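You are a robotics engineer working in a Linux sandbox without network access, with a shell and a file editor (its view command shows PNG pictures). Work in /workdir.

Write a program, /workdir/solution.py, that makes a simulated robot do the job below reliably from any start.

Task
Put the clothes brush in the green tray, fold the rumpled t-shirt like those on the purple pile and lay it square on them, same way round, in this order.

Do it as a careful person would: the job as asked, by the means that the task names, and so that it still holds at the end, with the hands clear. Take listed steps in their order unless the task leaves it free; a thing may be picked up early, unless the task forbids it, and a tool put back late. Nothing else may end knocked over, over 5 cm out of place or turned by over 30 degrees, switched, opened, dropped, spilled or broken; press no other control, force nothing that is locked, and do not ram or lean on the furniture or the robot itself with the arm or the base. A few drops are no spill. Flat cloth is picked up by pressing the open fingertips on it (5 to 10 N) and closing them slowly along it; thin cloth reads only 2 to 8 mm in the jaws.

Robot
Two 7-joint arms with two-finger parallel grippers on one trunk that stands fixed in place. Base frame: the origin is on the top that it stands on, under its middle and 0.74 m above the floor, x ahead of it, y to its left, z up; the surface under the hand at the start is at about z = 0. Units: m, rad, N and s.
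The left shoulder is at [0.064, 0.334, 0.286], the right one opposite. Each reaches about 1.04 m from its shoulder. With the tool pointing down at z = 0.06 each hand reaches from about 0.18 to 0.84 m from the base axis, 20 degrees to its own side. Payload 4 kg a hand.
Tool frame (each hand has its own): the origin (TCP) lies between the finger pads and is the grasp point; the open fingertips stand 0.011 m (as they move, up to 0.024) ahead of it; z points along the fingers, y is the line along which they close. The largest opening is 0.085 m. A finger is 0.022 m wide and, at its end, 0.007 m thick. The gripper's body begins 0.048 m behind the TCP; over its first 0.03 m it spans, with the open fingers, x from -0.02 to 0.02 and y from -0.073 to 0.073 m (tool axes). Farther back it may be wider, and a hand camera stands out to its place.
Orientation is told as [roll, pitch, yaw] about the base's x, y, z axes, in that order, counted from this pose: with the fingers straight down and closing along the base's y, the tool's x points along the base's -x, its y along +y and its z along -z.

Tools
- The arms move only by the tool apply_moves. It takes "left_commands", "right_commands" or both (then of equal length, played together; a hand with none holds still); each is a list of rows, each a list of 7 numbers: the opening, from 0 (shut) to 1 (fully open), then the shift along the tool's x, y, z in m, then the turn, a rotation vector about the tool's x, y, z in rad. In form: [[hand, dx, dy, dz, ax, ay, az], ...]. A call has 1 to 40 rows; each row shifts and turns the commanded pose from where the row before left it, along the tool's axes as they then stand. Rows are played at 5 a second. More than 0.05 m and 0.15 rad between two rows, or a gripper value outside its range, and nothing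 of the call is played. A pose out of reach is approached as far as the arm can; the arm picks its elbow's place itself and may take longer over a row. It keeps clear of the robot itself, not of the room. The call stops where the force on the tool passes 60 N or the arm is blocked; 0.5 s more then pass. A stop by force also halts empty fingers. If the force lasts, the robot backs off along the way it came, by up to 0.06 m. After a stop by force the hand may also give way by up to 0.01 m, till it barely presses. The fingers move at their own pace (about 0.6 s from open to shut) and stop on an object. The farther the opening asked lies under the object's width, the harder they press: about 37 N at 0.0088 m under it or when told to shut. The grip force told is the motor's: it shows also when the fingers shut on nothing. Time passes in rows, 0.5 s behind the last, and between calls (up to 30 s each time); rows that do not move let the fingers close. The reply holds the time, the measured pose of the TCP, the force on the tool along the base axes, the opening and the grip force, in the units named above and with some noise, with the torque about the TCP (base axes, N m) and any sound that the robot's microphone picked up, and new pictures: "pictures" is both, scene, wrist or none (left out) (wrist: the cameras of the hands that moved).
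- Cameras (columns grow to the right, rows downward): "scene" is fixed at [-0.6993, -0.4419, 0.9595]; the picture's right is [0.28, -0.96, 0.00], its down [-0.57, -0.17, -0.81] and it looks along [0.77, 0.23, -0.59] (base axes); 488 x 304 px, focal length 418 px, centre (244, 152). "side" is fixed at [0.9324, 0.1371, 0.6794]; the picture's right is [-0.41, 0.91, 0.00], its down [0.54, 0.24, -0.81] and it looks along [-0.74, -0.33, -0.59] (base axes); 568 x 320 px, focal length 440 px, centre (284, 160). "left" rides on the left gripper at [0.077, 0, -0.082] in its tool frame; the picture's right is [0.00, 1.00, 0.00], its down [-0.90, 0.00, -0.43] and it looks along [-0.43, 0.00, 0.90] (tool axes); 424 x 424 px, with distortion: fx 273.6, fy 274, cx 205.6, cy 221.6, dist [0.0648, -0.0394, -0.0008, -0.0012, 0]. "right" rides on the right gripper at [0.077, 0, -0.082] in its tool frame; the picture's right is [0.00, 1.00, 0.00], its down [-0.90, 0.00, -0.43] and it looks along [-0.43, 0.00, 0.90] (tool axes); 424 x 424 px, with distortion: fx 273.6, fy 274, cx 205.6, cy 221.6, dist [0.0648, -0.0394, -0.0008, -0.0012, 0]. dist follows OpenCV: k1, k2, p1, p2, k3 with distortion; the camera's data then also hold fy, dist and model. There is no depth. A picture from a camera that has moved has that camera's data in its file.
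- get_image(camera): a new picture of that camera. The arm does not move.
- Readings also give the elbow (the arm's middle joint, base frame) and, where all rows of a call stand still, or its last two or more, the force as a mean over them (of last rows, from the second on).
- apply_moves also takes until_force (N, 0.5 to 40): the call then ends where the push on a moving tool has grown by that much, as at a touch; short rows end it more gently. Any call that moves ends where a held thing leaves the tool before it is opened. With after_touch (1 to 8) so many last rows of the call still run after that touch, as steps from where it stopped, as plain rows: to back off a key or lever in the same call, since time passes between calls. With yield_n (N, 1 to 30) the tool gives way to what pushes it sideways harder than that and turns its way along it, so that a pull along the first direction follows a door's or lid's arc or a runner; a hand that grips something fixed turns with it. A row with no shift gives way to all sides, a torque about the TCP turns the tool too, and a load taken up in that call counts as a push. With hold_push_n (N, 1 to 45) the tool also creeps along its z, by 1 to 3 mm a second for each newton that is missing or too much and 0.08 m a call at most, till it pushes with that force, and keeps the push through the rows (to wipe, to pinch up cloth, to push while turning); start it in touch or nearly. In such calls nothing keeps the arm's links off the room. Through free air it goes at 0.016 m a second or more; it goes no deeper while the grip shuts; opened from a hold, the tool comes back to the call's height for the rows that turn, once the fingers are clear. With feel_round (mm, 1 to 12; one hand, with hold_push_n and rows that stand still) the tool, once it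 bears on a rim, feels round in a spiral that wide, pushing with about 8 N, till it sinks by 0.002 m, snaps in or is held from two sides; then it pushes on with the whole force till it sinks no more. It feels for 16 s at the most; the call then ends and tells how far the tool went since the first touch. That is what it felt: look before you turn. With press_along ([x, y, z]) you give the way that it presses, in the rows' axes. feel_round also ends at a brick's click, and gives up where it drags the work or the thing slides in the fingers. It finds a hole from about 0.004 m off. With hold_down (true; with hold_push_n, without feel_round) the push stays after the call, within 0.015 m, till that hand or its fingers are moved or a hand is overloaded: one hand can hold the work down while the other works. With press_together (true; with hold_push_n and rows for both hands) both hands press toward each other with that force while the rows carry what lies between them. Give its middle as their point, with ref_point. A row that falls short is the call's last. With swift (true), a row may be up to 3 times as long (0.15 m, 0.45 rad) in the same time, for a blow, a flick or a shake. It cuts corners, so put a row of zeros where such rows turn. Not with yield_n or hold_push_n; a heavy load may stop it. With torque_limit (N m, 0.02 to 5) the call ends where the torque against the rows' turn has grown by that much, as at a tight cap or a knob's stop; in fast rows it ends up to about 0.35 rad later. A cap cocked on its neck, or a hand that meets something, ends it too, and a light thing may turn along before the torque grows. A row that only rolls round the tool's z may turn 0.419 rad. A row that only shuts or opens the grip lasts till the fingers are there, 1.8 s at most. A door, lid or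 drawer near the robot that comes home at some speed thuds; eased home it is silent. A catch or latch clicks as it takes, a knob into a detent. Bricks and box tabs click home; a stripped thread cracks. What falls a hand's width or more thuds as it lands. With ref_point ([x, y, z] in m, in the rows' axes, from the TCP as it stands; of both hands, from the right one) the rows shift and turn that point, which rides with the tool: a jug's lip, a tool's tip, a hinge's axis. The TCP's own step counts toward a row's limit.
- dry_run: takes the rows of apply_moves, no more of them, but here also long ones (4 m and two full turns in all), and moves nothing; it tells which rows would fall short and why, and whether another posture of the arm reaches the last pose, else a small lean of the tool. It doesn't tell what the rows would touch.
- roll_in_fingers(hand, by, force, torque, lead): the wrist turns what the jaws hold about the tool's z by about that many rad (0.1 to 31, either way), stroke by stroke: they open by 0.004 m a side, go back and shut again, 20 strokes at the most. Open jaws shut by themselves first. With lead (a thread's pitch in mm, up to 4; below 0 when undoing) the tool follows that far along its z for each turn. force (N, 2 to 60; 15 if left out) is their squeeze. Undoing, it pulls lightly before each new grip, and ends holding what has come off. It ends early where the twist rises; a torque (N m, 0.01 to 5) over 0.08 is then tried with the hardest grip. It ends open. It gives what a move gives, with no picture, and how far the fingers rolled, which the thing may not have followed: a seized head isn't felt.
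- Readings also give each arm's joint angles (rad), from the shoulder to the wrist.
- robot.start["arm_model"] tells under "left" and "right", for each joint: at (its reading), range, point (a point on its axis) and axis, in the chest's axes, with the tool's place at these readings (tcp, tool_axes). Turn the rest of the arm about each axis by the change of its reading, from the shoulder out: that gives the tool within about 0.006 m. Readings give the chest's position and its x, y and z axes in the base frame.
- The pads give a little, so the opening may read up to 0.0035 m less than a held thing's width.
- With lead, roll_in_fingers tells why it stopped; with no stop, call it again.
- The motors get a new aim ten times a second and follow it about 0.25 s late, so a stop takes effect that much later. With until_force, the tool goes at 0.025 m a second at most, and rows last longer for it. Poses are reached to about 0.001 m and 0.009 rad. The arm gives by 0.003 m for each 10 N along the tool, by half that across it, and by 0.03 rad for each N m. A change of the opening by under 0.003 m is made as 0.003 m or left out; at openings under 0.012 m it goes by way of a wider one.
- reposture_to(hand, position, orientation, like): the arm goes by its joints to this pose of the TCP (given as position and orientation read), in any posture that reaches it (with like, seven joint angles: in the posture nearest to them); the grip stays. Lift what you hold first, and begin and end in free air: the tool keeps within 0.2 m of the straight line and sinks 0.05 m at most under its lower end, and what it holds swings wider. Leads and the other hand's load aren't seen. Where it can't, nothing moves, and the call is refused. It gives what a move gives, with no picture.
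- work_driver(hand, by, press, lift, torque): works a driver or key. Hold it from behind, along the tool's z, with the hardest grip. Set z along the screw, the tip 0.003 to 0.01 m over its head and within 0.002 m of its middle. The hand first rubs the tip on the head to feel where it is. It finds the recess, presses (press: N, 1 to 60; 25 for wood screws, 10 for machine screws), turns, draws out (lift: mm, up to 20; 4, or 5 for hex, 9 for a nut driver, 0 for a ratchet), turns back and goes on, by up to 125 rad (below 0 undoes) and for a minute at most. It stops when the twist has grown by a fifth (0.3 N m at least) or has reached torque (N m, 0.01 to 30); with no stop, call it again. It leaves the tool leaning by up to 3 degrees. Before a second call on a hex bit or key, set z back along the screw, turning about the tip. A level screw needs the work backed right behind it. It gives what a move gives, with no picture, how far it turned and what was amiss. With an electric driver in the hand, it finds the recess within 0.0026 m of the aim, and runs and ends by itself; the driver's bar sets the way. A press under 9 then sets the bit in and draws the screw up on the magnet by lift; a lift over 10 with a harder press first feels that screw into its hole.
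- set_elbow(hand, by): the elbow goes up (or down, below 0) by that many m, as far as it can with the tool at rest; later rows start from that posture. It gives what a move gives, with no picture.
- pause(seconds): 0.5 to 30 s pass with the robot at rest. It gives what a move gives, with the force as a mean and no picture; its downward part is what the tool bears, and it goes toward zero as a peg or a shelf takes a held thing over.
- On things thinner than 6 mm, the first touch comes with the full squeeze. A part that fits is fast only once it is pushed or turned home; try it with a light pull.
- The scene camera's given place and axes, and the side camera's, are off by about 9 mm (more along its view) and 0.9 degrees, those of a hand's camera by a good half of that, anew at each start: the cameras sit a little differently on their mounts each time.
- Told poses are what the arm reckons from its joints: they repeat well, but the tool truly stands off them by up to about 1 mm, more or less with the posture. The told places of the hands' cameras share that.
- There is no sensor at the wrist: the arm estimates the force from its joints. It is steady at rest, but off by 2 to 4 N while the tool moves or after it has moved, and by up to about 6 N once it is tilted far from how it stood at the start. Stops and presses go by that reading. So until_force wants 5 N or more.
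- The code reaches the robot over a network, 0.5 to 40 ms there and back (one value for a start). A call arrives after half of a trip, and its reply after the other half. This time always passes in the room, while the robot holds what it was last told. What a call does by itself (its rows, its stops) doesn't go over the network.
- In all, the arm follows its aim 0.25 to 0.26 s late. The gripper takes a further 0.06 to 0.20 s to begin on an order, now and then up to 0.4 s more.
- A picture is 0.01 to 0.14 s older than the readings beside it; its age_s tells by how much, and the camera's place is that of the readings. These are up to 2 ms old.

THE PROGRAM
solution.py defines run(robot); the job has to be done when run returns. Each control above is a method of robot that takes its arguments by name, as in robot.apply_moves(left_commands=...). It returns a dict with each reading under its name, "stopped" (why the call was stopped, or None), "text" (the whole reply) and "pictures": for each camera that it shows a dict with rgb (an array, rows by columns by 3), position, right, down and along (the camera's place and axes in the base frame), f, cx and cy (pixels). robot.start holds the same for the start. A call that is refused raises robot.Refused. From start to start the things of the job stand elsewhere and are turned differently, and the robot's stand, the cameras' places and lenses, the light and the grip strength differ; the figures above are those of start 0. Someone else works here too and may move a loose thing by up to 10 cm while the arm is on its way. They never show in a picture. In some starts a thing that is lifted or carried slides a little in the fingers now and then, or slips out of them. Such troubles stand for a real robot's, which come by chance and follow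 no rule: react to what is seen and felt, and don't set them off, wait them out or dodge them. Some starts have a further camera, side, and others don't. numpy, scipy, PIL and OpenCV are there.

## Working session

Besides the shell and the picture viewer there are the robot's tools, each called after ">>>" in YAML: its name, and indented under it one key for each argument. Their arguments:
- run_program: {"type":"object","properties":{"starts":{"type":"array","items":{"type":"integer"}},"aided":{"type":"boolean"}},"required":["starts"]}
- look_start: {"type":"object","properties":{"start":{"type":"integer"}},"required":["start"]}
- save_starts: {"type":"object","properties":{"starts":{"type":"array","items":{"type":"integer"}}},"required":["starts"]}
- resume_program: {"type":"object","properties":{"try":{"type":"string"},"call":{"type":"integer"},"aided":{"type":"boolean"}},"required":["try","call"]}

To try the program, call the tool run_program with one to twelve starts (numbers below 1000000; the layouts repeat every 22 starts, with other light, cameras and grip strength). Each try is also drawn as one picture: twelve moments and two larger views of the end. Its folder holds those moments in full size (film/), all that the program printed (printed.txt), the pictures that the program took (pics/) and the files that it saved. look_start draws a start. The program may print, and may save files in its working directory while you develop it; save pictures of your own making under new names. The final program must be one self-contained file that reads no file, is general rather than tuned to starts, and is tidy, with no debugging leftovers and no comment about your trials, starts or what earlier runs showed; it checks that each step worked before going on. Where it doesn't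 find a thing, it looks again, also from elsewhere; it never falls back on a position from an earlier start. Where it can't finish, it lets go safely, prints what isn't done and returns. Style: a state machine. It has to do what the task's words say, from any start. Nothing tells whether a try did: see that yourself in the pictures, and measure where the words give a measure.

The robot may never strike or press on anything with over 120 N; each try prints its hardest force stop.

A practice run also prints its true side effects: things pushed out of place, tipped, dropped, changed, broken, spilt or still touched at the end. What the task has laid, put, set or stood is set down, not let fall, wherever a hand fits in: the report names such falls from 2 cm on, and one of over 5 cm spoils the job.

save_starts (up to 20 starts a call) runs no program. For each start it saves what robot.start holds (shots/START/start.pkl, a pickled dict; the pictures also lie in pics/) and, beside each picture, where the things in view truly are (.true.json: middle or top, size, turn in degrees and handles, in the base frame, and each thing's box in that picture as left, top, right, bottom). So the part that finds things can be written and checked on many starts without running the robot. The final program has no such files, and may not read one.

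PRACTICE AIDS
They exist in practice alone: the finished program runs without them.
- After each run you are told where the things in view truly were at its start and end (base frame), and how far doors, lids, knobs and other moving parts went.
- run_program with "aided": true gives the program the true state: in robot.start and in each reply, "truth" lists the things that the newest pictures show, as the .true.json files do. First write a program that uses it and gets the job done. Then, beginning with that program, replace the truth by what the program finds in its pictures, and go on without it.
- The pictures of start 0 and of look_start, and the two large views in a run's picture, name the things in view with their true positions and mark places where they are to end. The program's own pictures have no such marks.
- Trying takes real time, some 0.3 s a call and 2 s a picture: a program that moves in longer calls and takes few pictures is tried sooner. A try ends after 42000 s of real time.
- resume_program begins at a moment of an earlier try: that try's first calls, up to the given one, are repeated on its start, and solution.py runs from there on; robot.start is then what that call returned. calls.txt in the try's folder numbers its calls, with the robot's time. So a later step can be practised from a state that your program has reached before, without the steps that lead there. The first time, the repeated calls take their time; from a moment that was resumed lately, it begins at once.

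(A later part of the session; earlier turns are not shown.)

```bash
cd /workdir && cat dev/src/30_sight.py dev/src/45_paths.py dev/src/48_brush.py
```

```text
# ----------------------------------------------------------------------------- seeing

UNSEEN, TABLE, FLOOR, PURPLE, GREEN, WOOD, ELSE = range(7)
WOODEN = (WOOD, FLOOR)  # pale wood has the colour of the floor
PILE_HEIGHT, TRAY_HEIGHT, BRUSH_HEIGHT, FURNITURE_HEIGHT = 0.062, 0.025, 0.034, 0.13
PILE_LENGTH, PILE_WIDTH, TRAY_LENGTH, TRAY_WIDTH = 0.229, 0.189, 0.212, 0.132
# A folded shirt from above, collar towards +x.
PILE_OUTLINE = np.array([-0.11, -0.107 - 0.083j, 0.09 - 0.09j, 0.109 - 0.049j, 0.098, 0.109 + 0.049j, 0.09 + 0.09j,
                         -0.107 + 0.083j])
MOUNT_PLAY = np.array([0.003, 0.003, 0.005, 0.006, 0.006, 0.006])  # a hand camera's usual shift and turn
FREE_ROWS = 250  # the fingers cover the hand cameras' pictures below this row


def colours(rgb):
    """Warmth, greenness and brightness; the first two do not depend on the exposure."""
    red, green, blue = np.moveaxis(cv2.GaussianBlur(np.float32(rgb), (0, 0), 1.0) + 4, -1, 0)
    return np.log(red / blue), np.log(green * green / (red * blue)), (red + green + blue) / 3


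def table_colour(pictures):
    """Warmth and greenness of the table, the least warm of the large bright surfaces."""
    warmth, greenness, brightness = np.concatenate([colours(p["rgb"][:FREE_ROWS]) for p in pictures], 1)
    bright = (brightness > 0.6 * np.percentile(brightness, 90)) & (np.abs(greenness) < 0.4) & (warmth > -0.3)
    table = bright & (np.abs(warmth - np.percentile(warmth[bright], 10)) < 0.08)
    return np.median(warmth[table]), np.median(greenness[table])


class View:
    """A hand camera's picture, with each pixel sorted by what it shows."""

    def __init__(self, picture, robot_balls, finger_width, white, error=np.zeros(6)):
        self.picture = picture
        self.mount(error)
        warmth, greenness, brightness = colours(picture["rgb"])
        warmth, greenness = warmth - white[0], greenness - white[1]
        neutral = (np.abs(warmth) < 0.2) & (np.abs(greenness) < 0.2)
        self.light = brightness / (np.percentile(brightness[neutral], 90) if neutral.any() else 128)
        self.labels = np.select(
            [neutral & (self.light > 0.35),
             (greenness < -0.55) & (np.abs(warmth) < 0.45),
             greenness > 0.7,
             (warmth > 0.25) & (warmth < 0.76) & (np.abs(greenness - 0.1) < 0.2) & (self.light > 0.25),
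             (warmth > 0.7) & (greenness > -0.1) & (self.light > 0.35)],
            [TABLE, PURPLE, GREEN, FLOOR, WOOD], ELSE).astype(np.uint8)
        self.hide_robot(robot_balls, finger_width)

    def mount(self, error):
        """Correct the camera's told place and axes by a shift and a turn in its own frame."""
        axes = np.array([self.picture["right"], self.picture["down"], self.picture["along"]])
        self.position = self.picture["position"] + error[:3] @ axes
        self.axes = Rotation.from_rotvec(error[3:]).as_matrix().T @ axes
        return self

    def grain(self, blur):
        """The fine shading of the table in this picture."""
        table = np.float32(self.labels == TABLE)
        fine, coarse = (cv2.GaussianBlur(np.log(self.light) * table, (0, 0), size)
                        / (cv2.GaussianBlur(table, (0, 0), size) + 1e-6) for size in (blur, 3 * blur))
        return fine - coarse

    def hide_robot(self, balls, finger_width):
        self.labels[-14:] = UNSEEN
        if finger_width > 0.08:
            self.labels[FREE_ROWS:, :118] = self.labels[FREE_ROWS:, 292:] = UNSEEN
        else:
            self.labels[FREE_ROWS - 10:] = UNSEEN
        for first, second in zip(balls[:-1], balls[1:]):
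            for ball in np.linspace(first, second, 4) if np.linalg.norm(first - second) < 0.13 else [first]:
                offset = self.axes @ (ball[:3] - self.position)
                if offset[2] > 0.08 and np.hypot(*offset[:2]) < 1.3 * offset[2]:
                    radius = self.picture["f"] * (ball[3] + 0.008) * np.linalg.norm(offset) / offset[2] ** 2
                    cv2.circle(self.labels, [int(v) for v in self.pixels(ball[:3])], int(radius), UNSEEN, -1)

    def pixels(self, positions):
        offset = (positions - self.position) @ self.axes.T
        x, y = np.clip(np.moveaxis(offset[..., :2] / np.maximum(offset[..., 2:], 1e-3), -1, 0), -1.3, 1.3)
        k1, k2, p1, p2, k3 = self.picture.get("dist", np.zeros(5))
        r2 = x * x + y * y
        gain = 1 + r2 * (k1 + r2 * (k2 + r2 * k3))
        x, y = x * gain + 2 * p1 * x * y + p2 * (r2 + 2 * x * x), y * gain + p1 * (r2 + 2 * y * y) + 2 * p2 * x * y
        return (np.float32(x * self.picture["f"] + self.picture["cx"]),
                np.float32(y * self.picture.get("fy", self.picture["f"]) + self.picture["cy"]))

    def from_above(self, height=0.0, image=None):
        """The labels (or another image of the picture's size) on the grid, at this height."""
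        blend = cv2.INTER_NEAREST if image is None else cv2.INTER_LINEAR
        return cv2.remap(self.labels if image is None else image, *self.pixels(xyz(GRID, height)), blend)

    def shadow(self, box, height):
        """The cells that a box of this height covers or hides."""
        eye = flat(self.position)
        top = eye + (box.corners(0.012) - eye) * self.position[2] / (self.position[2] - height)
        return drawn(hull(np.append(box.corners(0.012), top)))


def merged(views, height=0.0):
    """Labels on the grid, each from the first view that sees the cell."""
    labels = np.zeros(GRID.shape, np.uint8)
    for view in views:
        labels = np.where(labels == UNSEEN, view.from_above(height), labels)
    return labels


def solid(mask, gap=0.014):
    """A mask with its print, holes and specks removed."""
    return opened(ndimage.binary_fill_holes(closed(ndimage.binary_opening(mask), gap)), 0.004)


def mounting_error(views):
    """A camera's shift and turn on its mount: those that make the table's grain agree in all its views."""
    bare = np.array([outside(view.from_above() != TABLE) > 0.025 for view in views])[:, ::2, ::2]
    shared = bare.sum(0) > 1
    if shared.sum() < 300:
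        return np.zeros(6)
    bare, points, error = bare[:, shared], xyz(GRID[::2, ::2][shared], 0), np.zeros(6)

    def disagreement(guess):
        shades = np.array([ndimage.map_coordinates(grain, view.mount(guess * MOUNT_PLAY).pixels(points)[::-1], order=1)
                           for view, grain in zip(views, grains)])
        return (shades - (shades * bare).sum(0) / bare.sum(0))[bare]

    for blur in (4, 4, 4, 4, 2.5, 2.5, 2.5, 2.5, 1.5, 1.5, 1.5, 1.5, 1.5, 1.5):
        grains = [view.grain(blur) for view in views]
        misfit = disagreement(error)
        weight = 1 / np.hypot(9 * np.median(np.abs(misfit)) + 1e-6, 3 * misfit)
        slopes = 2 * weight * [disagreement(error + step) - disagreement(error - step) for step in np.eye(6) / 4]
        error -= 1.6 * np.linalg.solve(slopes @ slopes.T + np.eye(6), slopes @ (weight * misfit) + error)
    return error * MOUNT_PLAY if np.abs(error).max() < 5 else np.zeros(6)


def camera_pose(point, height, yaw, pitch=0.0):
    """The tool's pose that puts its camera there, looking down with the picture's top towards `yaw`."""
    axes = tool_axes(yaw, (CAMERA_PITCH + pitch) * np.exp(1j * np.asarray(yaw)))
    return xyz(point, height) - axes @ CAMERA_IN_TOOL, axes


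class Eyes:
    """Takes the hand cameras to where they see what is asked for."""

    def __init__(self, robot, arms):
        self.robot, self.arms = robot, arms
        self.white, self.error = {}, {}

    def shoot(self, hand):
        balls = np.vstack([body(hand, self.arms.joints(hand))[:9], body(OTHER[hand], self.arms.joints(OTHER[hand])),
                           MAST_BALLS])
        return self.robot.get_image(camera=hand)["pictures"][hand], balls, self.arms.width(hand)

    def view(self, hand):
        return View(*self.shoot(hand), self.white[hand], self.error[hand])

    def survey(self, distance=0.3):
        """Views all round both arms. They also tell each camera's colours and how it sits."""
        shots = {hand: [] for hand in HANDS}
        for swings, yaw in (((0.2, 0.2), 0.55), ((0.2, 0.2), -0.55), ((1.1, -0.4), 0), ((1.1, -1.1), 0),
                            ((-0.4, 1.1), 0), ((-1.1, 1.1), 0)):
            goals = {}
            for hand, swing, side in zip(HANDS, swings, (1, -1)):
                goals[hand] = camera_pose(BASE[hand] + distance * np.exp(1j * side * swing), 0.64,
                                          side * (swing + yaw))
            self.arms.travel(goals)
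            for hand in HANDS:
                shots[hand].append(self.shoot(hand))
        for hand in HANDS:
            self.white[hand] = table_colour([shot[0] for shot in shots[hand]])
            self.error[hand] = mounting_error([View(*shot, self.white[hand]) for shot in shots[hand]])
        return [View(*shot, self.white[hand], self.error[hand]) for hand in HANDS for shot in shots[hand]]

    def look(self, points, height=0.66, unlike=()):
        """One view that shows as many of the points as can be, from elsewhere than the views `unlike`."""
        points = np.atleast_1d(points)
        points = points[::len(points) // 80 + 1]
        distance, swing, yaw, pitch = (values.ravel() for values in np.meshgrid(
            np.arange(0.18, 0.8, 0.05), np.arange(-1.5, 1.55, 0.15), [-0.5, 0, 0.5], [-0.35, -0.15, 0, 0.2]))
        options = []
        for hand in HANDS:
            eye = BASE[hand] + distance * np.exp(1j * swing)
            positions, axes = camera_pose(eye, height, swing + yaw, pitch)
            joints, strain = posture(hand, positions, axes)
            rays = (xyz(points, 0) - xyz(eye, height)[:, None]) @ axes @ turn_about(1, -CAMERA_PITCH)
            up, side = rays[..., 0] / rays[..., 2], np.abs(rays[..., 1] / rays[..., 2])
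            missed = np.minimum(ramp(up, 0.55, 0.8) + ramp(up, 0.08, -0.1) + ramp(side, 0.5, 0.74), 1).mean(1)
            behind = np.minimum(ramp(off_segment(BASE[OTHER[hand]], eye[:, None], points), 0.12, 0.05), 1).mean(1)
            cost = 6 * (missed + behind) + 2 * strain + np.abs(points.mean() - eye) / height
            for view in unlike:
                cost += 3 * (np.abs(flat(view.position) - eye) < 0.12)
            balls = body(hand, joints, Arms.ELBOW_SLACK)
            room = np.minimum(self.arms.site.gap(balls), gap_between(balls, body(OTHER[hand], RESTS[OTHER[hand]])))
            best = np.argmin(cost + 99 * (room < 0.04))
            options.append((cost[best] + 4 * self.arms.holds(hand), hand, positions[best], axes[best]))
        _, hand, position, axes = min(options, key=lambda option: option[0])
        self.arms.travel({hand: (position, axes)})
        return self.view(hand)


def fit_outline(outline, mask, unseen, near, search, along=0j):
    """Where, near a point, the points of an outline lie best on a mask's edge: centre, direction and misfit.

    If `along` is given, the direction is roughly that.
    """
    distance, seen = outside(mask), outside(unseen) > 0.012

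    def misfit(params):
        place, turn = params[:, :1] + 1j * params[:, 1:2], np.exp(1j * params[:, 2:])
        edge, inner = (place + turn * outline * scale for scale in (1, 0.6))
        return (np.where(at(seen, edge), np.minimum(np.abs(between_cells(distance, edge)), 0.014), 0.012).mean(1)
                + 0.03 * (at(seen, inner) & ~at(mask, inner)).mean(1)
                + 0.004 * abs(along) * ramp(np.abs(np.angle(turn[:, 0] * np.conj(along))), 0.6, 1.2))

    guesses = np.random.default_rng(0).uniform(-1, 1, (3000, 3)) * [search, search, np.pi] + [near.real, near.imag, 0]
    (x, y, angle), cost = minimise(misfit, guesses, [0.012, 0.012, 0.12], keep=8)
    return complex(x, y), np.exp(1j * angle), cost


def find_tray(views, within):
    """The green tray's rim, or None."""
    labels = merged(views, TRAY_HEIGHT - 0.004)
    rim = Box(0j, 1, TRAY_LENGTH, TRAY_WIDTH)
    for patch in patches(solid(labels == GREEN, 0.03) & within, 0.015):
        centre, along, misfit = fit_outline(spaced(rim.corners(), 48), patch, labels == UNSEEN, GRID[patch].mean(), 0.03)
        if misfit < 0.006:
            return replace(rim, centre=centre, along=along)
    return None


def find_brush(views, within, height):
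    """The brush's wooden back, taken to be at this height; or None."""
    labels = merged(views, height)
    for patch in patches(opened(closed(np.isin(labels, WOODEN), 0.004), 0.004) & within, 0.0015):
        box = Box.around(patch)
        if 0.115 < box.length < 0.19 and box.width < 0.075 and np.mean(labels[patch] == WOOD) > 0.15:
            return box
    return None


def print_on(pile, labels):
    """The middle of the print that shows on the pile, or None."""
    emblem = pile.mask(-0.018) & np.isin(labels, (TABLE, ELSE))
    return GRID[emblem].mean() if area(emblem) > 3e-4 else None


def stack_in(view, pile):
    """The silhouette of the pile and what lies on it, at the height of one more shirt."""
    return patches(solid(view.from_above(PILE_HEIGHT + 0.012) == PURPLE) & pile.mask(0.1) | pile.mask(-0.02), 0)[0]


def find_pile(views, near, search=0.12):
    """The pile near a point, with `along` towards its collar, and how ill the outline fits."""
    top, foot = merged(views, PILE_HEIGHT - 0.012), merged(views, 0.01)
    gap = 0.025 if area((top == WOOD) & (np.abs(GRID - near) < 0.12)) > 0.002 else 0.008
    purple = solid(np.isin(top, (PURPLE, WOOD)), gap) & solid(np.isin(foot, (PURPLE, WOOD, UNSEEN)), gap)
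    outline = spaced(PILE_OUTLINE, 48)
    centre, along, misfit = fit_outline(outline, purple, top == UNSEEN, near, search)
    emblem = print_on(Box(centre, along, PILE_WIDTH, PILE_WIDTH), top)
    if emblem is not None and abs(centre - emblem) > 0.012:
        centre, along, misfit = fit_outline(outline, purple, top == UNSEEN, centre, 0.03, unit(centre - emblem))
    return Box(centre, along, PILE_LENGTH, PILE_WIDTH), misfit


def pick_out_pile(views, within):
    """Of the purple things in view, the one that is squared up or has the brush on it; or None."""
    top, options = merged(views, PILE_HEIGHT), [(0.01, None)]
    for patch in patches(opened(solid(np.isin(top, (PURPLE, WOOD)) & within), 0.03), 0.02):
        if area(patch & (top == PURPLE)) > 0.012:
            near = GRID[patch].mean()
            pile, misfit = find_pile(sorted(views, key=lambda view: abs(flat(view.position) - near)), near, 0.2)
            options.append((misfit - 0.006 * (area(pile.mask() & (top == WOOD)) > 0.002), pile))
    return min(options, key=lambda option: option[0])[1]


class Site:
    """The table top and what stands on it."""

    def __init__(self):
        self.surface = np.zeros(GRID.shape, bool)
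        self.furniture, self.tall = np.zeros(GRID.shape), np.ones(GRID.shape)  # distances from them
        self.obstacles = [(self.furniture, FURNITURE_HEIGHT)]
        self.pile = self.tray = self.clear = self.room = self.ease = None

    def chart(self, views):
        """Find the table top, and the furniture on and around it. What stands beyond the table may be tall."""
        labels = np.array([view.from_above() for view in views])
        seen = (labels != UNSEEN).sum(0)

        def mostly(*kinds):
            return np.isin(labels, kinds).sum(0) > 0.5 * seen

        things = solid(np.isin(labels, (PURPLE, GREEN)).sum(0) > 0.25 * seen, 0.035)
        robot = np.min([np.abs(GRID - point) for point in (0, *BASE.values())], 0) < 0.1
        tops = patches(opened(closed(mostly(TABLE) | things | robot, 0.015), 0.03), 0.2)
        bare = opened(mostly(TABLE), 0.015) & (tops[0] if tops else False)
        if area(bare) < 0.1:
            raise Setback("the table was not found")
        extent = drawn(hull(GRID[bare]))
        self.surface = tops[0] & extent
        furniture = opened(~self.surface & ~(mostly(FLOOR, TABLE) & ~extent), 0.008)
        own_space = np.min([np.abs(GRID - base) for base in BASE.values()], 0) < 0.42
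        beyond = (outside(extent) > 0.06) & (outside(opened(furniture & (seen > 0), 0.012)) < 0.1)
        self.furniture, self.tall = outside(furniture), outside(beyond & ~own_space)
        self.obstacles = [(self.furniture, FURNITURE_HEIGHT), (self.tall, 2.0)]

    def within(self, margin=0.03):
        return outside(self.surface) < margin

    def arrange(self, pile, tray):
        """Note where the pile and the tray stand, and so where cloth may lie and hands may work."""
        self.pile, self.tray = pile, tray
        off_pile, off_tray, edge = outside(pile.mask(0.006)), outside(tray.mask()), -outside(self.surface)
        self.obstacles[2:] = [(off_pile, PILE_HEIGHT), (off_tray, BRUSH_HEIGHT + 0.004)]
        self.clear = np.min([self.furniture, off_pile, off_tray,
                             *(np.abs(GRID - point) - 0.055 for point in (0, *BASE.values()))], 0)
        self.room = np.minimum(self.clear, edge + 0.015)
        cramped = (ramp(self.furniture, 0.11, 0.06) + ramp(off_pile, 0.06, 0.025) + ramp(off_tray, 0.05, 0.02)
                   + ramp(edge, 0.045, 0.015))
        self.ease = {}
        for hand, base in BASE.items():
            reach = np.abs(GRID - base)
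            self.ease[hand] = np.minimum(9, cramped + ramp(reach, 0.66, 0.85) + ramp(reach, 0.28, 0.16)
                                         + ramp(off_segment(0, base, GRID), 0.18, 0.115)
                                         + ramp(off_segment(BASE[OTHER[hand]], base, GRID), 0.2, 0.13))

    def gap(self, balls):
        """The least room between an arm and the site, the mast or its own fixed column."""
        own = gap_between(balls[..., -len(HAND_BALLS):, :], balls[..., :4, :]) - 0.04
        balls = balls[..., 4:, :]
        cells, heights = cell(flat(balls)), balls[..., 2]
        gaps = np.min([np.hypot(np.maximum(distance[cells], 0), np.maximum(heights - height, 0))
                       for distance, height in self.obstacles], 0) - balls[..., 3]
        table = (heights - balls[..., 3])[..., :-FINGER_BALLS]
        return np.min([gaps.min(-1), table.min(-1), gap_between(balls, MAST_BALLS) - 0.01, own], 0)


# ----------------------------------------------------------------------------- paths for pinching and carrying

TIP = 0.021  # the nearly shut fingertips stand so far ahead of the TCP
HINGE = 0.017  # hanging cloth bends so far beyond the middle of the pinch
ON_CLOTH, HOVER = 0.002, 0.11  # heights of the fingertips
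SWEEP = 0.03  # the opened fingers stroke so far on, to flatten the pleat that they held
UNFIT = 50.0
# The twists, and the tilts (splay + i pitch), from which the poses of a path are chosen.
NEAT_POSES = np.array([0, np.pi]), np.add.outer(np.arange(-8, 9) * 0.13, 1j * np.arange(-4, 5) * 0.2).ravel()
LOOSE_POSES = np.arange(20) * np.pi / 10, np.concatenate(
    [[0]] + [size * np.exp(2j * np.pi * np.arange(count) / count) for size, count in ((0.2, 6), (0.42, 8), (0.66, 8))])


@dataclass
class Plan:
    """Each hand's positions and axes: above its pinch, at it, and so on to the release, the sweep and above that."""
    cost: float = UNFIT
    paths: dict = None
    lands: np.ndarray = None  # points where the cloth will lie
    lay: int = None  # which of the possible lays it is

    def part(self, rows):
        return {hand: (positions[rows], axes[rows]) for hand, (positions, axes) in self.paths.items()}

    def widened(self, by):
        """The same plan with the hands so much farther apart."""
        shift = xyz(unit(flat(self.paths["left"][0] - self.paths["right"][0])) * by / 2, 0)
        return replace(self, paths={hand: (positions + SIDE[hand] * shift, axes)
                                    for hand, (positions, axes) in self.paths.items()})


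def cheapest(plans):
    return min([Plan(), *plans], key=lambda plan: plan.cost)


class Ways:
    """The poses that a hand may have at each row of a track, and the best path through them.

    A row has the fingertips' x, y and z, and the angle along which the jaws should close. The tool may
    twist about the vertical, splay about the line of closing, and pitch about the pinched ridge.
    In `neat` work it only pitches, as the other two turns would wring the cloth.
    """

    def __init__(self, site, hand, track, neat):
        twist, tilt = (values.ravel() for values in np.meshgrid(*(NEAT_POSES if neat else LOOSE_POSES)))
        yaw = track[:, 3:] + np.pi / 2 + twist
        tilt = tilt + (not neat) * easy_lean(hand, flat(track), track[:, 2] + TIP)[:, None] / np.exp(1j * yaw)
        skewed = np.abs(tilt[1].imag) > 0.15
        tilt[1] = tilt[1].real  # both fingertips have to meet the table
        splay = tilt.real
        self.axes = turn_about(2, yaw) @ turn_about(0, tilt.imag) @ tool_axes(0.0, splay + 0j)
        self.positions = track[:, None, :3] - TIP / 2 * self.axes[..., 2]
        self.positions[..., 2] += (TIP * np.cos(splay) + FINGER_WIDTH * np.abs(np.sin(splay))) / 2
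        self.positions -= neat * xyz(HINGE * np.sin(tilt.imag) * 1j * np.exp(1j * yaw), 0)
        self.positions[[0, -1]] -= xyz(HOVER * flat(self.axes[[0, -1], ..., 2]), 0)  # it comes and goes lengthwise
        joints, strain = posture(hand, self.positions, self.axes)
        self.balls = np.float32(body(hand, joints, Arms.ELBOW_SLACK))
        gap = site.gap(self.balls)
        weight = np.full((len(track), 1), 1.5 / len(track))
        weight[[1, -3]] = [[1], [0.5]]
        self.cost = (weight * (np.sin(twist) ** 2 + 0.7 * strain + 0.5 * np.abs(tilt) ** 2)
                     + 0.3 * ramp(gap, 0.02, 0.003) + UNFIT * ((strain > 1.3) | (gap < 0)))
        self.cost[1] += 1.5 * splay[1] ** 2 + UNFIT * (np.abs(splay[1]) > 0.95) + neat * UNFIT * skewed
        joints = np.float32(joints)
        squares = (joints ** 2).sum(-1)
        moves = squares[:-1, :, None] + squares[1:, None] - 2 * joints[:-1] @ joints[1:].transpose(0, 2, 1)
        wringing = (np.abs(np.angle(np.exp(1j * (twist[:, None] - twist))))
                    + (1 if neat else 0.2) * np.abs(splay[:-1, :, None] - splay[1:, None]))
        wringing[[0, -1]] *= 0.1
        self.moves = np.float32(0.25 * moves + UNFIT * (moves > 3) + (20 if neat else 0.8) * wringing)
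        self.choose(0 * self.cost)

    def choose(self, extra):
        """Find the cheapest path, with these further costs of the poses."""
        total, came = self.cost[0] + extra[0], []
        for moves, cost in zip(self.moves, (self.cost + extra)[1:]):
            totals = np.float32(total[:, None]) + moves
            came.append(totals.argmin(0))
            total = totals.min(0) + cost
        picks = [total.argmin()]
        for origins in came[::-1]:
            picks.insert(0, origins[picks[0]])
        self.picks = np.arange(len(picks)), np.array(picks)
        self.total = total.min() - extra[self.picks].sum()


def make_plan(site, tracks, neat, cost=0.0, sweep=SWEEP):
    """Paths along {hand: track}, from pinch to release, that keep the arms clear of everything."""
    ways, heading = {}, unit(sum(flat(track[-1] - track[-2]) for track in tracks.values()))
    for hand, track in tracks.items():
        swept, above = track[-1] + [*xyz(sweep * heading, 0.004), 0], np.array([0, 0, HOVER, 0])
        ways[hand] = Ways(site, hand, np.vstack([track[0] + above, track, swept, swept + above]), neat)
        if ways[hand].total >= UNFIT:
            return Plan()

    def arm(hand):
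        if hand in ways:
            return ways[hand].balls[ways[hand].picks]
        return body(hand, RESTS[hand], Arms.ELBOW_SLACK)[None]

    def nearness(gap):
        return 0.15 * ramp(gap, 0.04, 0.015) + 2 * ramp(gap, 0.018, 0.008)

    for care in (0.1, 0.4, 1.0):
        for hand, way in ways.items():
            gap = gap_between(way.balls, arm(OTHER[hand])[:, None])
            extra = nearness(gap)
            extra[[0, -1]] += 0.3 * ramp(gap[[0, -1]], 0.09, 0.03)
            way.choose(care * extra)
    gap = gap_between(arm("left"), arm("right"))
    cost += sum(way.total for way in ways.values()) + nearness(gap).sum() + UNFIT * (gap.min() < 0.008)
    return Plan(cost, {hand: (way.positions[way.picks], way.axes[way.picks]) for hand, way in ways.items()})


# ----------------------------------------------------------------------------- planning for the brush

def brush_poses(hand, point, height, yaw, tilt):
    """Poses for a grip on the level brush, and above it: their strain, and the arm's body."""
    axes = tool_axes(yaw, tilt * np.exp(1j * yaw))
    joints, strain = posture(hand, xyz(point, np.array([height, 0.24])), axes[..., None, :, :])
    return axes, strain.max(-1), body(hand, joints)


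def plan_into_tray(site, hand, tilt):
    """The cost and the tool's axes for setting the brush down in the tray."""
    askew = np.array([0, 0, 0.2, 0.2, -0.2, -0.2])
    axes, strain, balls = brush_poses(hand, site.tray.centre, BRUSH_HEIGHT,
                                      np.angle(site.tray.along) + askew + np.pi * np.arange(6), tilt)
    cost = strain + 2 * np.abs(askew) + ramp(gap_between(balls[..., 4:, :], MAST_BALLS).min(-1), 0.05, 0.01)
    cost += UNFIT * (strain > 1.3)
    return cost.min(), axes[cost.argmin()]


def plan_brush(site, brush, height):
    """The hand, tilt and tool axes for taking the brush, such that it can go on into the tray."""
    options = []
    for hand in HANDS:
        for tilt in np.arange(-6, 7) * 0.1:
            axes, strain, balls = brush_poses(hand, brush.centre, height,
                                              np.angle(brush.along) + np.array([0, np.pi]), tilt)
            cost = strain + tilt ** 2 + ramp(site.gap(balls[..., :-2, :]).min(-1), 0.02, 0.003) + UNFIT * (strain > 1.3)
            options.append((cost.min() + min(plan_into_tray(site, hand, tilt)[0], 20), hand, tilt, axes[cost.argmin()]))
    cost, *choice = min(options, key=lambda option: option[0])
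    if cost >= UNFIT:
        raise Setback("the brush is out of reach")
    return choice
```

```bash
cd /workdir && cat dev/src/40_shirt.py
```

```text
# ----------------------------------------------------------------------------- the shirt

# The spread shirt in its own plane: x across, y from the hem to the collar.
HEM, ARMPIT, CUFF, SLEEVE = 0.157, 0.157 + 0.25j, 0.2 + 0.243j, 0.245 + 0.322j
NECK, THROAT = 0.055 + 0.425j, 0.408j
HALF_OUTLINE = np.array([HEM, ARMPIT, CUFF, SLEEVE, NECK])
OUTLINE = np.concatenate([HALF_OUTLINE, [THROAT], -np.conj(HALF_OUTLINE[::-1])])
OFF_SHIRT = outside(drawn(OUTLINE))
MIDDLE = 0.22j
EMBLEM, EMBLEM_MIDDLE, EMBLEM_ASIDE = Box(0.289j, 1j, 0.08, 0.125), 0.282j, 0.003
# Where the shirt is taken hold of: a point, and the way in from there. Foot and yoke are on a side fold's crease.
HOLDS = {"hem": (HEM, unit(-1 + 1j)), "sleeve": (SLEEVE, unit(-1 - 0.22j)),
         "shoulder": (0.13 + 0.384j, unit(-0.51 - 0.86j)), "foot": (0.07 + 0.022j, 0), "yoke": (0.072 + 0.37j, 0)}
INSET = 0.024  # of a pinch, from the outline
STRIP_WIDTH = 0.162  # with both sides folded; it widens a little when it is lifted


def sided(own, side):
    return own if side > 0 else -np.conj(own)


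def hold_point(name, side):
    point, inward = HOLDS[name]
    return sided(point + INSET * inward, side)


@dataclass
class Lie:
    """How the shirt lies: placed at `origin`, turned by `turn`, and flat but for one crease.

    What would be to the right of the line through `crease` along `ridge` is folded over to its left.
    The fields may be arrays, to try many lies at once.
    """
    origin: complex
    turn: complex
    crease: complex = -9j
    ridge: complex = 1

    def spread(self, own):
        return self.origin + self.turn * own

    def own(self, point):
        return (point - self.origin) / self.turn

    def depth(self, point):
        return cross(self.ridge, point - self.crease)

    def across(self, point):
        return mirror(point, self.crease, self.ridge)

    def place(self, own):
        point = self.spread(own)
        return np.where(self.depth(point) < 0, self.across(point), point)

    def layers(self, point):
        """The signed distances of a point from the unfolded part and from the flap."""
        return at(OFF_SHIRT, self.own(point)), at(OFF_SHIRT, self.own(self.across(point)))

    def off(self, point):
        return np.maximum(np.minimum(*self.layers(point)), -self.depth(point))

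    def falls_open(self, first, second):
        """Whether the shirt's body is rid of the crease when it hangs from these two of its own points."""
        if self.depth(self.spread(np.array([HEM, -HEM, ARMPIT + 0.1j, -np.conj(ARMPIT + 0.1j), THROAT]))).min() > -0.015:
            return True
        sides, line = np.sign(self.depth(self.spread(np.array([first, second])))), unit(second - first)
        down = self.turn * 1j * line * np.sign(cross(line, MIDDLE - first))
        return sides[0] != sides[1] or sides[0] * cross(self.ridge, down) < -0.4


def fit_lie(mask, creased):
    """The lie that best explains a silhouette, and its misfit in metres."""
    distance, contour = outside(mask), border(mask)
    edge, outline, middle = spaced(contour, 64), spaced(OUTLINE, 56), GRID[mask].mean()
    rng = np.random.default_rng(0)

    def lies(params):
        x, y, angle, offset, slant = np.moveaxis(params[..., None], -2, 0)
        turn, ridge = np.exp(1j * angle), np.exp(1j * slant)
        return Lie(x + 1j * y - turn * MIDDLE, turn, middle - 1j * ridge * offset, ridge)

    def misfit(params):
        lie = lies(params)
        return (np.clip(at(distance, lie.place(outline)), 0, 0.04).mean(1)
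                + np.minimum(np.abs(lie.off(edge)), 0.04).mean(1))

    creases = [(9.0, 0.0)]
    if creased:
        ring = flat(cv2.approxPolyDP(np.float32(xyz(hull(contour), 0)[:, :2]), 0.01, True)[:, 0])
        sides = np.roll(ring, -1) - ring
        creases = [(cross(unit(sides[k]), middle - ring[k]), np.angle(sides[k]))
                   for k in np.argsort(-np.abs(sides))[:7] if abs(sides[k]) > 0.07]
    fits = [minimise(misfit, rng.uniform(-1, 1, (4000, 5)) * [0.12, 0.12, np.pi, 0, 0]
                     + [middle.real, middle.imag, 0, *crease], [0.02, 0.02, 0.12, 0.006, 0.03]) for crease in creases]
    params, cost = min(fits, key=lambda fit: fit[1])
    return Lie(*(complex(value[0]) for value in vars(lies(params)).values())), cost


@dataclass
class Grip:
    """A place to pinch, and the direction for the jaws to close in."""
    point: complex
    closing: complex
    height: float = 0.002  # of the fingertips
    doubt: float = 0.0  # the cost of its perhaps taking the wrong part


class Cloth:
    """The shirt as seen from above: its silhouette, what shows of its print, and the cells that were hidden."""

    def __init__(self, mask, emblem, hidden):
        self.mask, self.emblem, self.hidden, self.points = mask, emblem, hidden, GRID[mask]
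        self.middle = self.points.mean()

    @staticmethod
    def extreme(points, outward):
        reach = dot(outward, points)
        foremost = (reach > reach.max() - 0.005) & (np.abs(points - points[reach.argmax()]) < 0.04)
        return points[foremost].mean() + 0.003 * outward

    def edge(self, near, outward, breadth=FINGER_WIDTH):
        """Where a line through a point leaves the cloth."""
        offsets = (self.points - near) / outward
        offsets = offsets[(np.abs(offsets.real) < 0.06) & (np.abs(offsets.imag) < breadth / 2)]
        if not len(offsets):
            raise Setback("an edge of the shirt was not found")
        return near + outward * (offsets.real.max() + CELL / 2)

    def tip_grip(self, tip, inset=0.014):
        inward = unit(self.points[np.abs(self.points - tip) < 0.05].mean() - tip)
        return Grip(tip + inset * inward, 1j * inward)

    def tips(self):
        """The corners that stick out."""
        found = []
        for outward in np.exp(1j * np.arange(0, 2 * np.pi, 0.13)):
            tip = self.extreme(self.points, outward)
            bulk = np.mean(at(self.mask, tip + 0.04 * np.exp(1j * np.arange(0, 2 * np.pi, 0.1))))
            found.append((bulk, tip))
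        tips = []
        for bulk, tip in sorted(found, key=lambda entry: entry[0]):
            if (bulk < 0.42 or len(tips) < 2) and at(self.mask, self.tip_grip(tip, 0.012).point) \
                    and all(abs(tip - other) > 0.05 for other in tips):
                tips.append(tip)
        return tips

    def hold_grip(self, lie, hold, partner):
        """The grip on a named part, or None if the part is missing or lies amid other cloth."""
        own, inward = (sided(value, hold[1]) for value in HOLDS[hold[0]])
        point = complex(lie.place(own))
        outward, closing = (unit(point - complex(lie.place(own + 0.005 * way)))
                            for way in (inward, 1j * unit(hold_point(*partner) - hold_point(*hold))))
        near = self.points[np.abs(self.points - point) < 0.06]
        if len(near) < 40:
            return None
        if lie.depth(point) < 0.05:
            tip = self.extreme(near, lie.ridge * np.sign(dot(lie.ridge, point - self.middle)))
            return self.tip_grip(tip, 0.02) if abs(tip - point) < 0.042 and hold[0] != "shoulder" else None
        if hold[0] == "shoulder":
            near = near[np.abs(cross(outward, near - point)) < 0.012]
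        tip = self.extreme(near, outward) if len(near) else np.inf
        if abs(tip - point) > (0.045 if hold[0] == "hem" else 0.035):
            return None
        if max(lie.layers(point - INSET * outward)) < 0.02:  # with both fingers well in, the upper part comes alone
            return None if hold[0] == "shoulder" else Grip(tip - 1.6 * INSET * outward, outward, doubt=3.0)
        return Grip(tip - INSET * outward, outward if hold[0] == "hem" else closing)  # a pleat along it rolls a hem

    def crease_grips(self, lie, side, last=False):
        """The grips for folding one side under. The `last` side makes up for the other being wide or narrow."""
        points = {}
        for name in ("foot", "yoke"):
            own = hold_point(name, side)
            if last:
                opposite = lie.own(self.edge(lie.spread(hold_point(name, -side)), -side * lie.turn))
                own += 0.6 * side * np.clip(STRIP_WIDTH / 2 - abs(opposite.real), -0.016, 0.01)
            points[name] = lie.spread(own)
        points["foot"] = self.edge(points["foot"], -1j * lie.turn) + 1j * lie.turn * HOLDS["foot"][0].imag
        return {name: Grip(point, lie.turn) for name, point in points.items()}

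    def squared(self, along):
        """A strip's box, with its axis near `along`, and how far its long edges bulge out of straight lines."""
        for _ in range(3):
            offsets = (self.points - self.middle) / along
            start, end = np.quantile(offsets.real, [0.002, 0.998])
            places = np.linspace(start + 0.02, end - 0.035, 16)
            lines, bulges = [], []
            for side in (1, -1):
                edge = side * np.array([(side * offsets.imag[np.abs(offsets.real - x) < 0.008]).max() for x in places])
                seen = ~at(self.hidden, self.middle + along * (places + 1j * (edge + side * 0.01)))
                seen |= seen.sum() < 5
                lines.append(np.polyval(stats.siegelslopes(edge[seen], places[seen]), places))
                bulges.append(seen * side * (edge - lines[-1]))
            slope, shift = np.polyfit(places, np.mean(lines, 0), 1)
            box = Box(self.middle + along * ((start + end) / 2 * (1 + 1j * slope) + 1j * shift),
                      along * unit(1 + 1j * slope), end - start + CELL / 2, np.max(lines[0] - lines[1] + sum(bulges)))
            along = box.along
        return box, np.array(bulges)

    def neat_strip(self, along):
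        """The box of the shirt, collar towards `along`, if both its sides are neatly folded; or else None."""
        box, bulges = self.squared(along)
        emblem = (GRID[self.emblem] - box.centre) / box.along
        straight = bulges.max() < 0.015 and bulges.min() > -0.03 and bulges[:, 7:].min() > -0.016
        sized = -0.019 < box.width - STRIP_WIDTH < 0.02 and abs(box.length - NECK.imag) < 0.025
        centred = len(emblem) > 30 and abs(emblem.imag.mean() - EMBLEM_ASIDE) < 0.011
        return box if straight and sized and centred else None

    def trunk_lie(self, pivot, near, turn=0j, side=0):
        """The lie that puts an own point near a place and fits the body's edges, or those of one side of it."""
        trunk = spaced(OUTLINE, 100)
        trunk = trunk[(np.abs(trunk.real) < HEM + 0.001) & (side * trunk.real > -0.055)]
        centre, turn, _ = fit_outline(trunk - pivot, self.mask, self.hidden, near, 0.03, turn)
        return Lie(centre - turn * pivot, turn)

    def is_flat(self, lie, side):
        """Whether one side of the body and its middle lie flat; the sleeve may be tucked in."""
        off, across = lie.off(GRID), side * lie.own(GRID).real
        missing = (outside(self.mask | self.hidden) > 0.004) & (off < -0.01) & (across > -0.055) & (across < 0.125)
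        return area(missing) < 2e-4 and area(self.mask & (off > 0.03) & (across > -0.055)) < 3e-4

    def ready_side(self, side):
        """The lie of the shirt if it is face up and this side can be folded, or else None."""
        if area(self.emblem) < 8e-4:
            return None
        emblem = GRID[self.emblem].mean()
        lie = self.trunk_lie(EMBLEM_MIDDLE, emblem, side=side)
        pleated = np.ptp(lie.own(GRID[self.emblem]).real) < 0.88 * EMBLEM.width
        in_place = abs(lie.own(emblem) - EMBLEM_MIDDLE) < 0.026
        return lie if in_place and not pleated and self.is_flat(lie, side) else None

    def is_folded(self, lie, side):
        """Whether this side is folded at its crease, and the other side's sleeve lies out."""
        sleeve = lie.spread(-side * 0.176 + 1j * np.linspace(0.25, 0.34, 10))
        beyond = self.mask & (side * lie.own(GRID).real > STRIP_WIDTH / 2 + 0.017)
        return area(beyond) < 3e-4 and at(self.mask | self.hidden, sleeve).any()

    def face(self, lie):
        """1 if the unfolded part lies with its print up, -1 if down, 0 if that can't be told."""
        printed = GRID[self.emblem]
        near_emblem = EMBLEM.mask(0.025)
        up, down = (at(near_emblem, lie.own(points)).sum() * CELL ** 2 for points in (printed, lie.across(printed)))
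        if max(up, down) > 4e-4:
            return 1 if up > down else -1
        own = GRID[EMBLEM.mask()]
        bare = np.maximum(*lie.layers(lie.place(own))) > 0.015
        if bare.mean() < 0.3:
            return 0
        return -1 if np.median(lie.depth(lie.spread(own[bare]))) > 0 else 1
```

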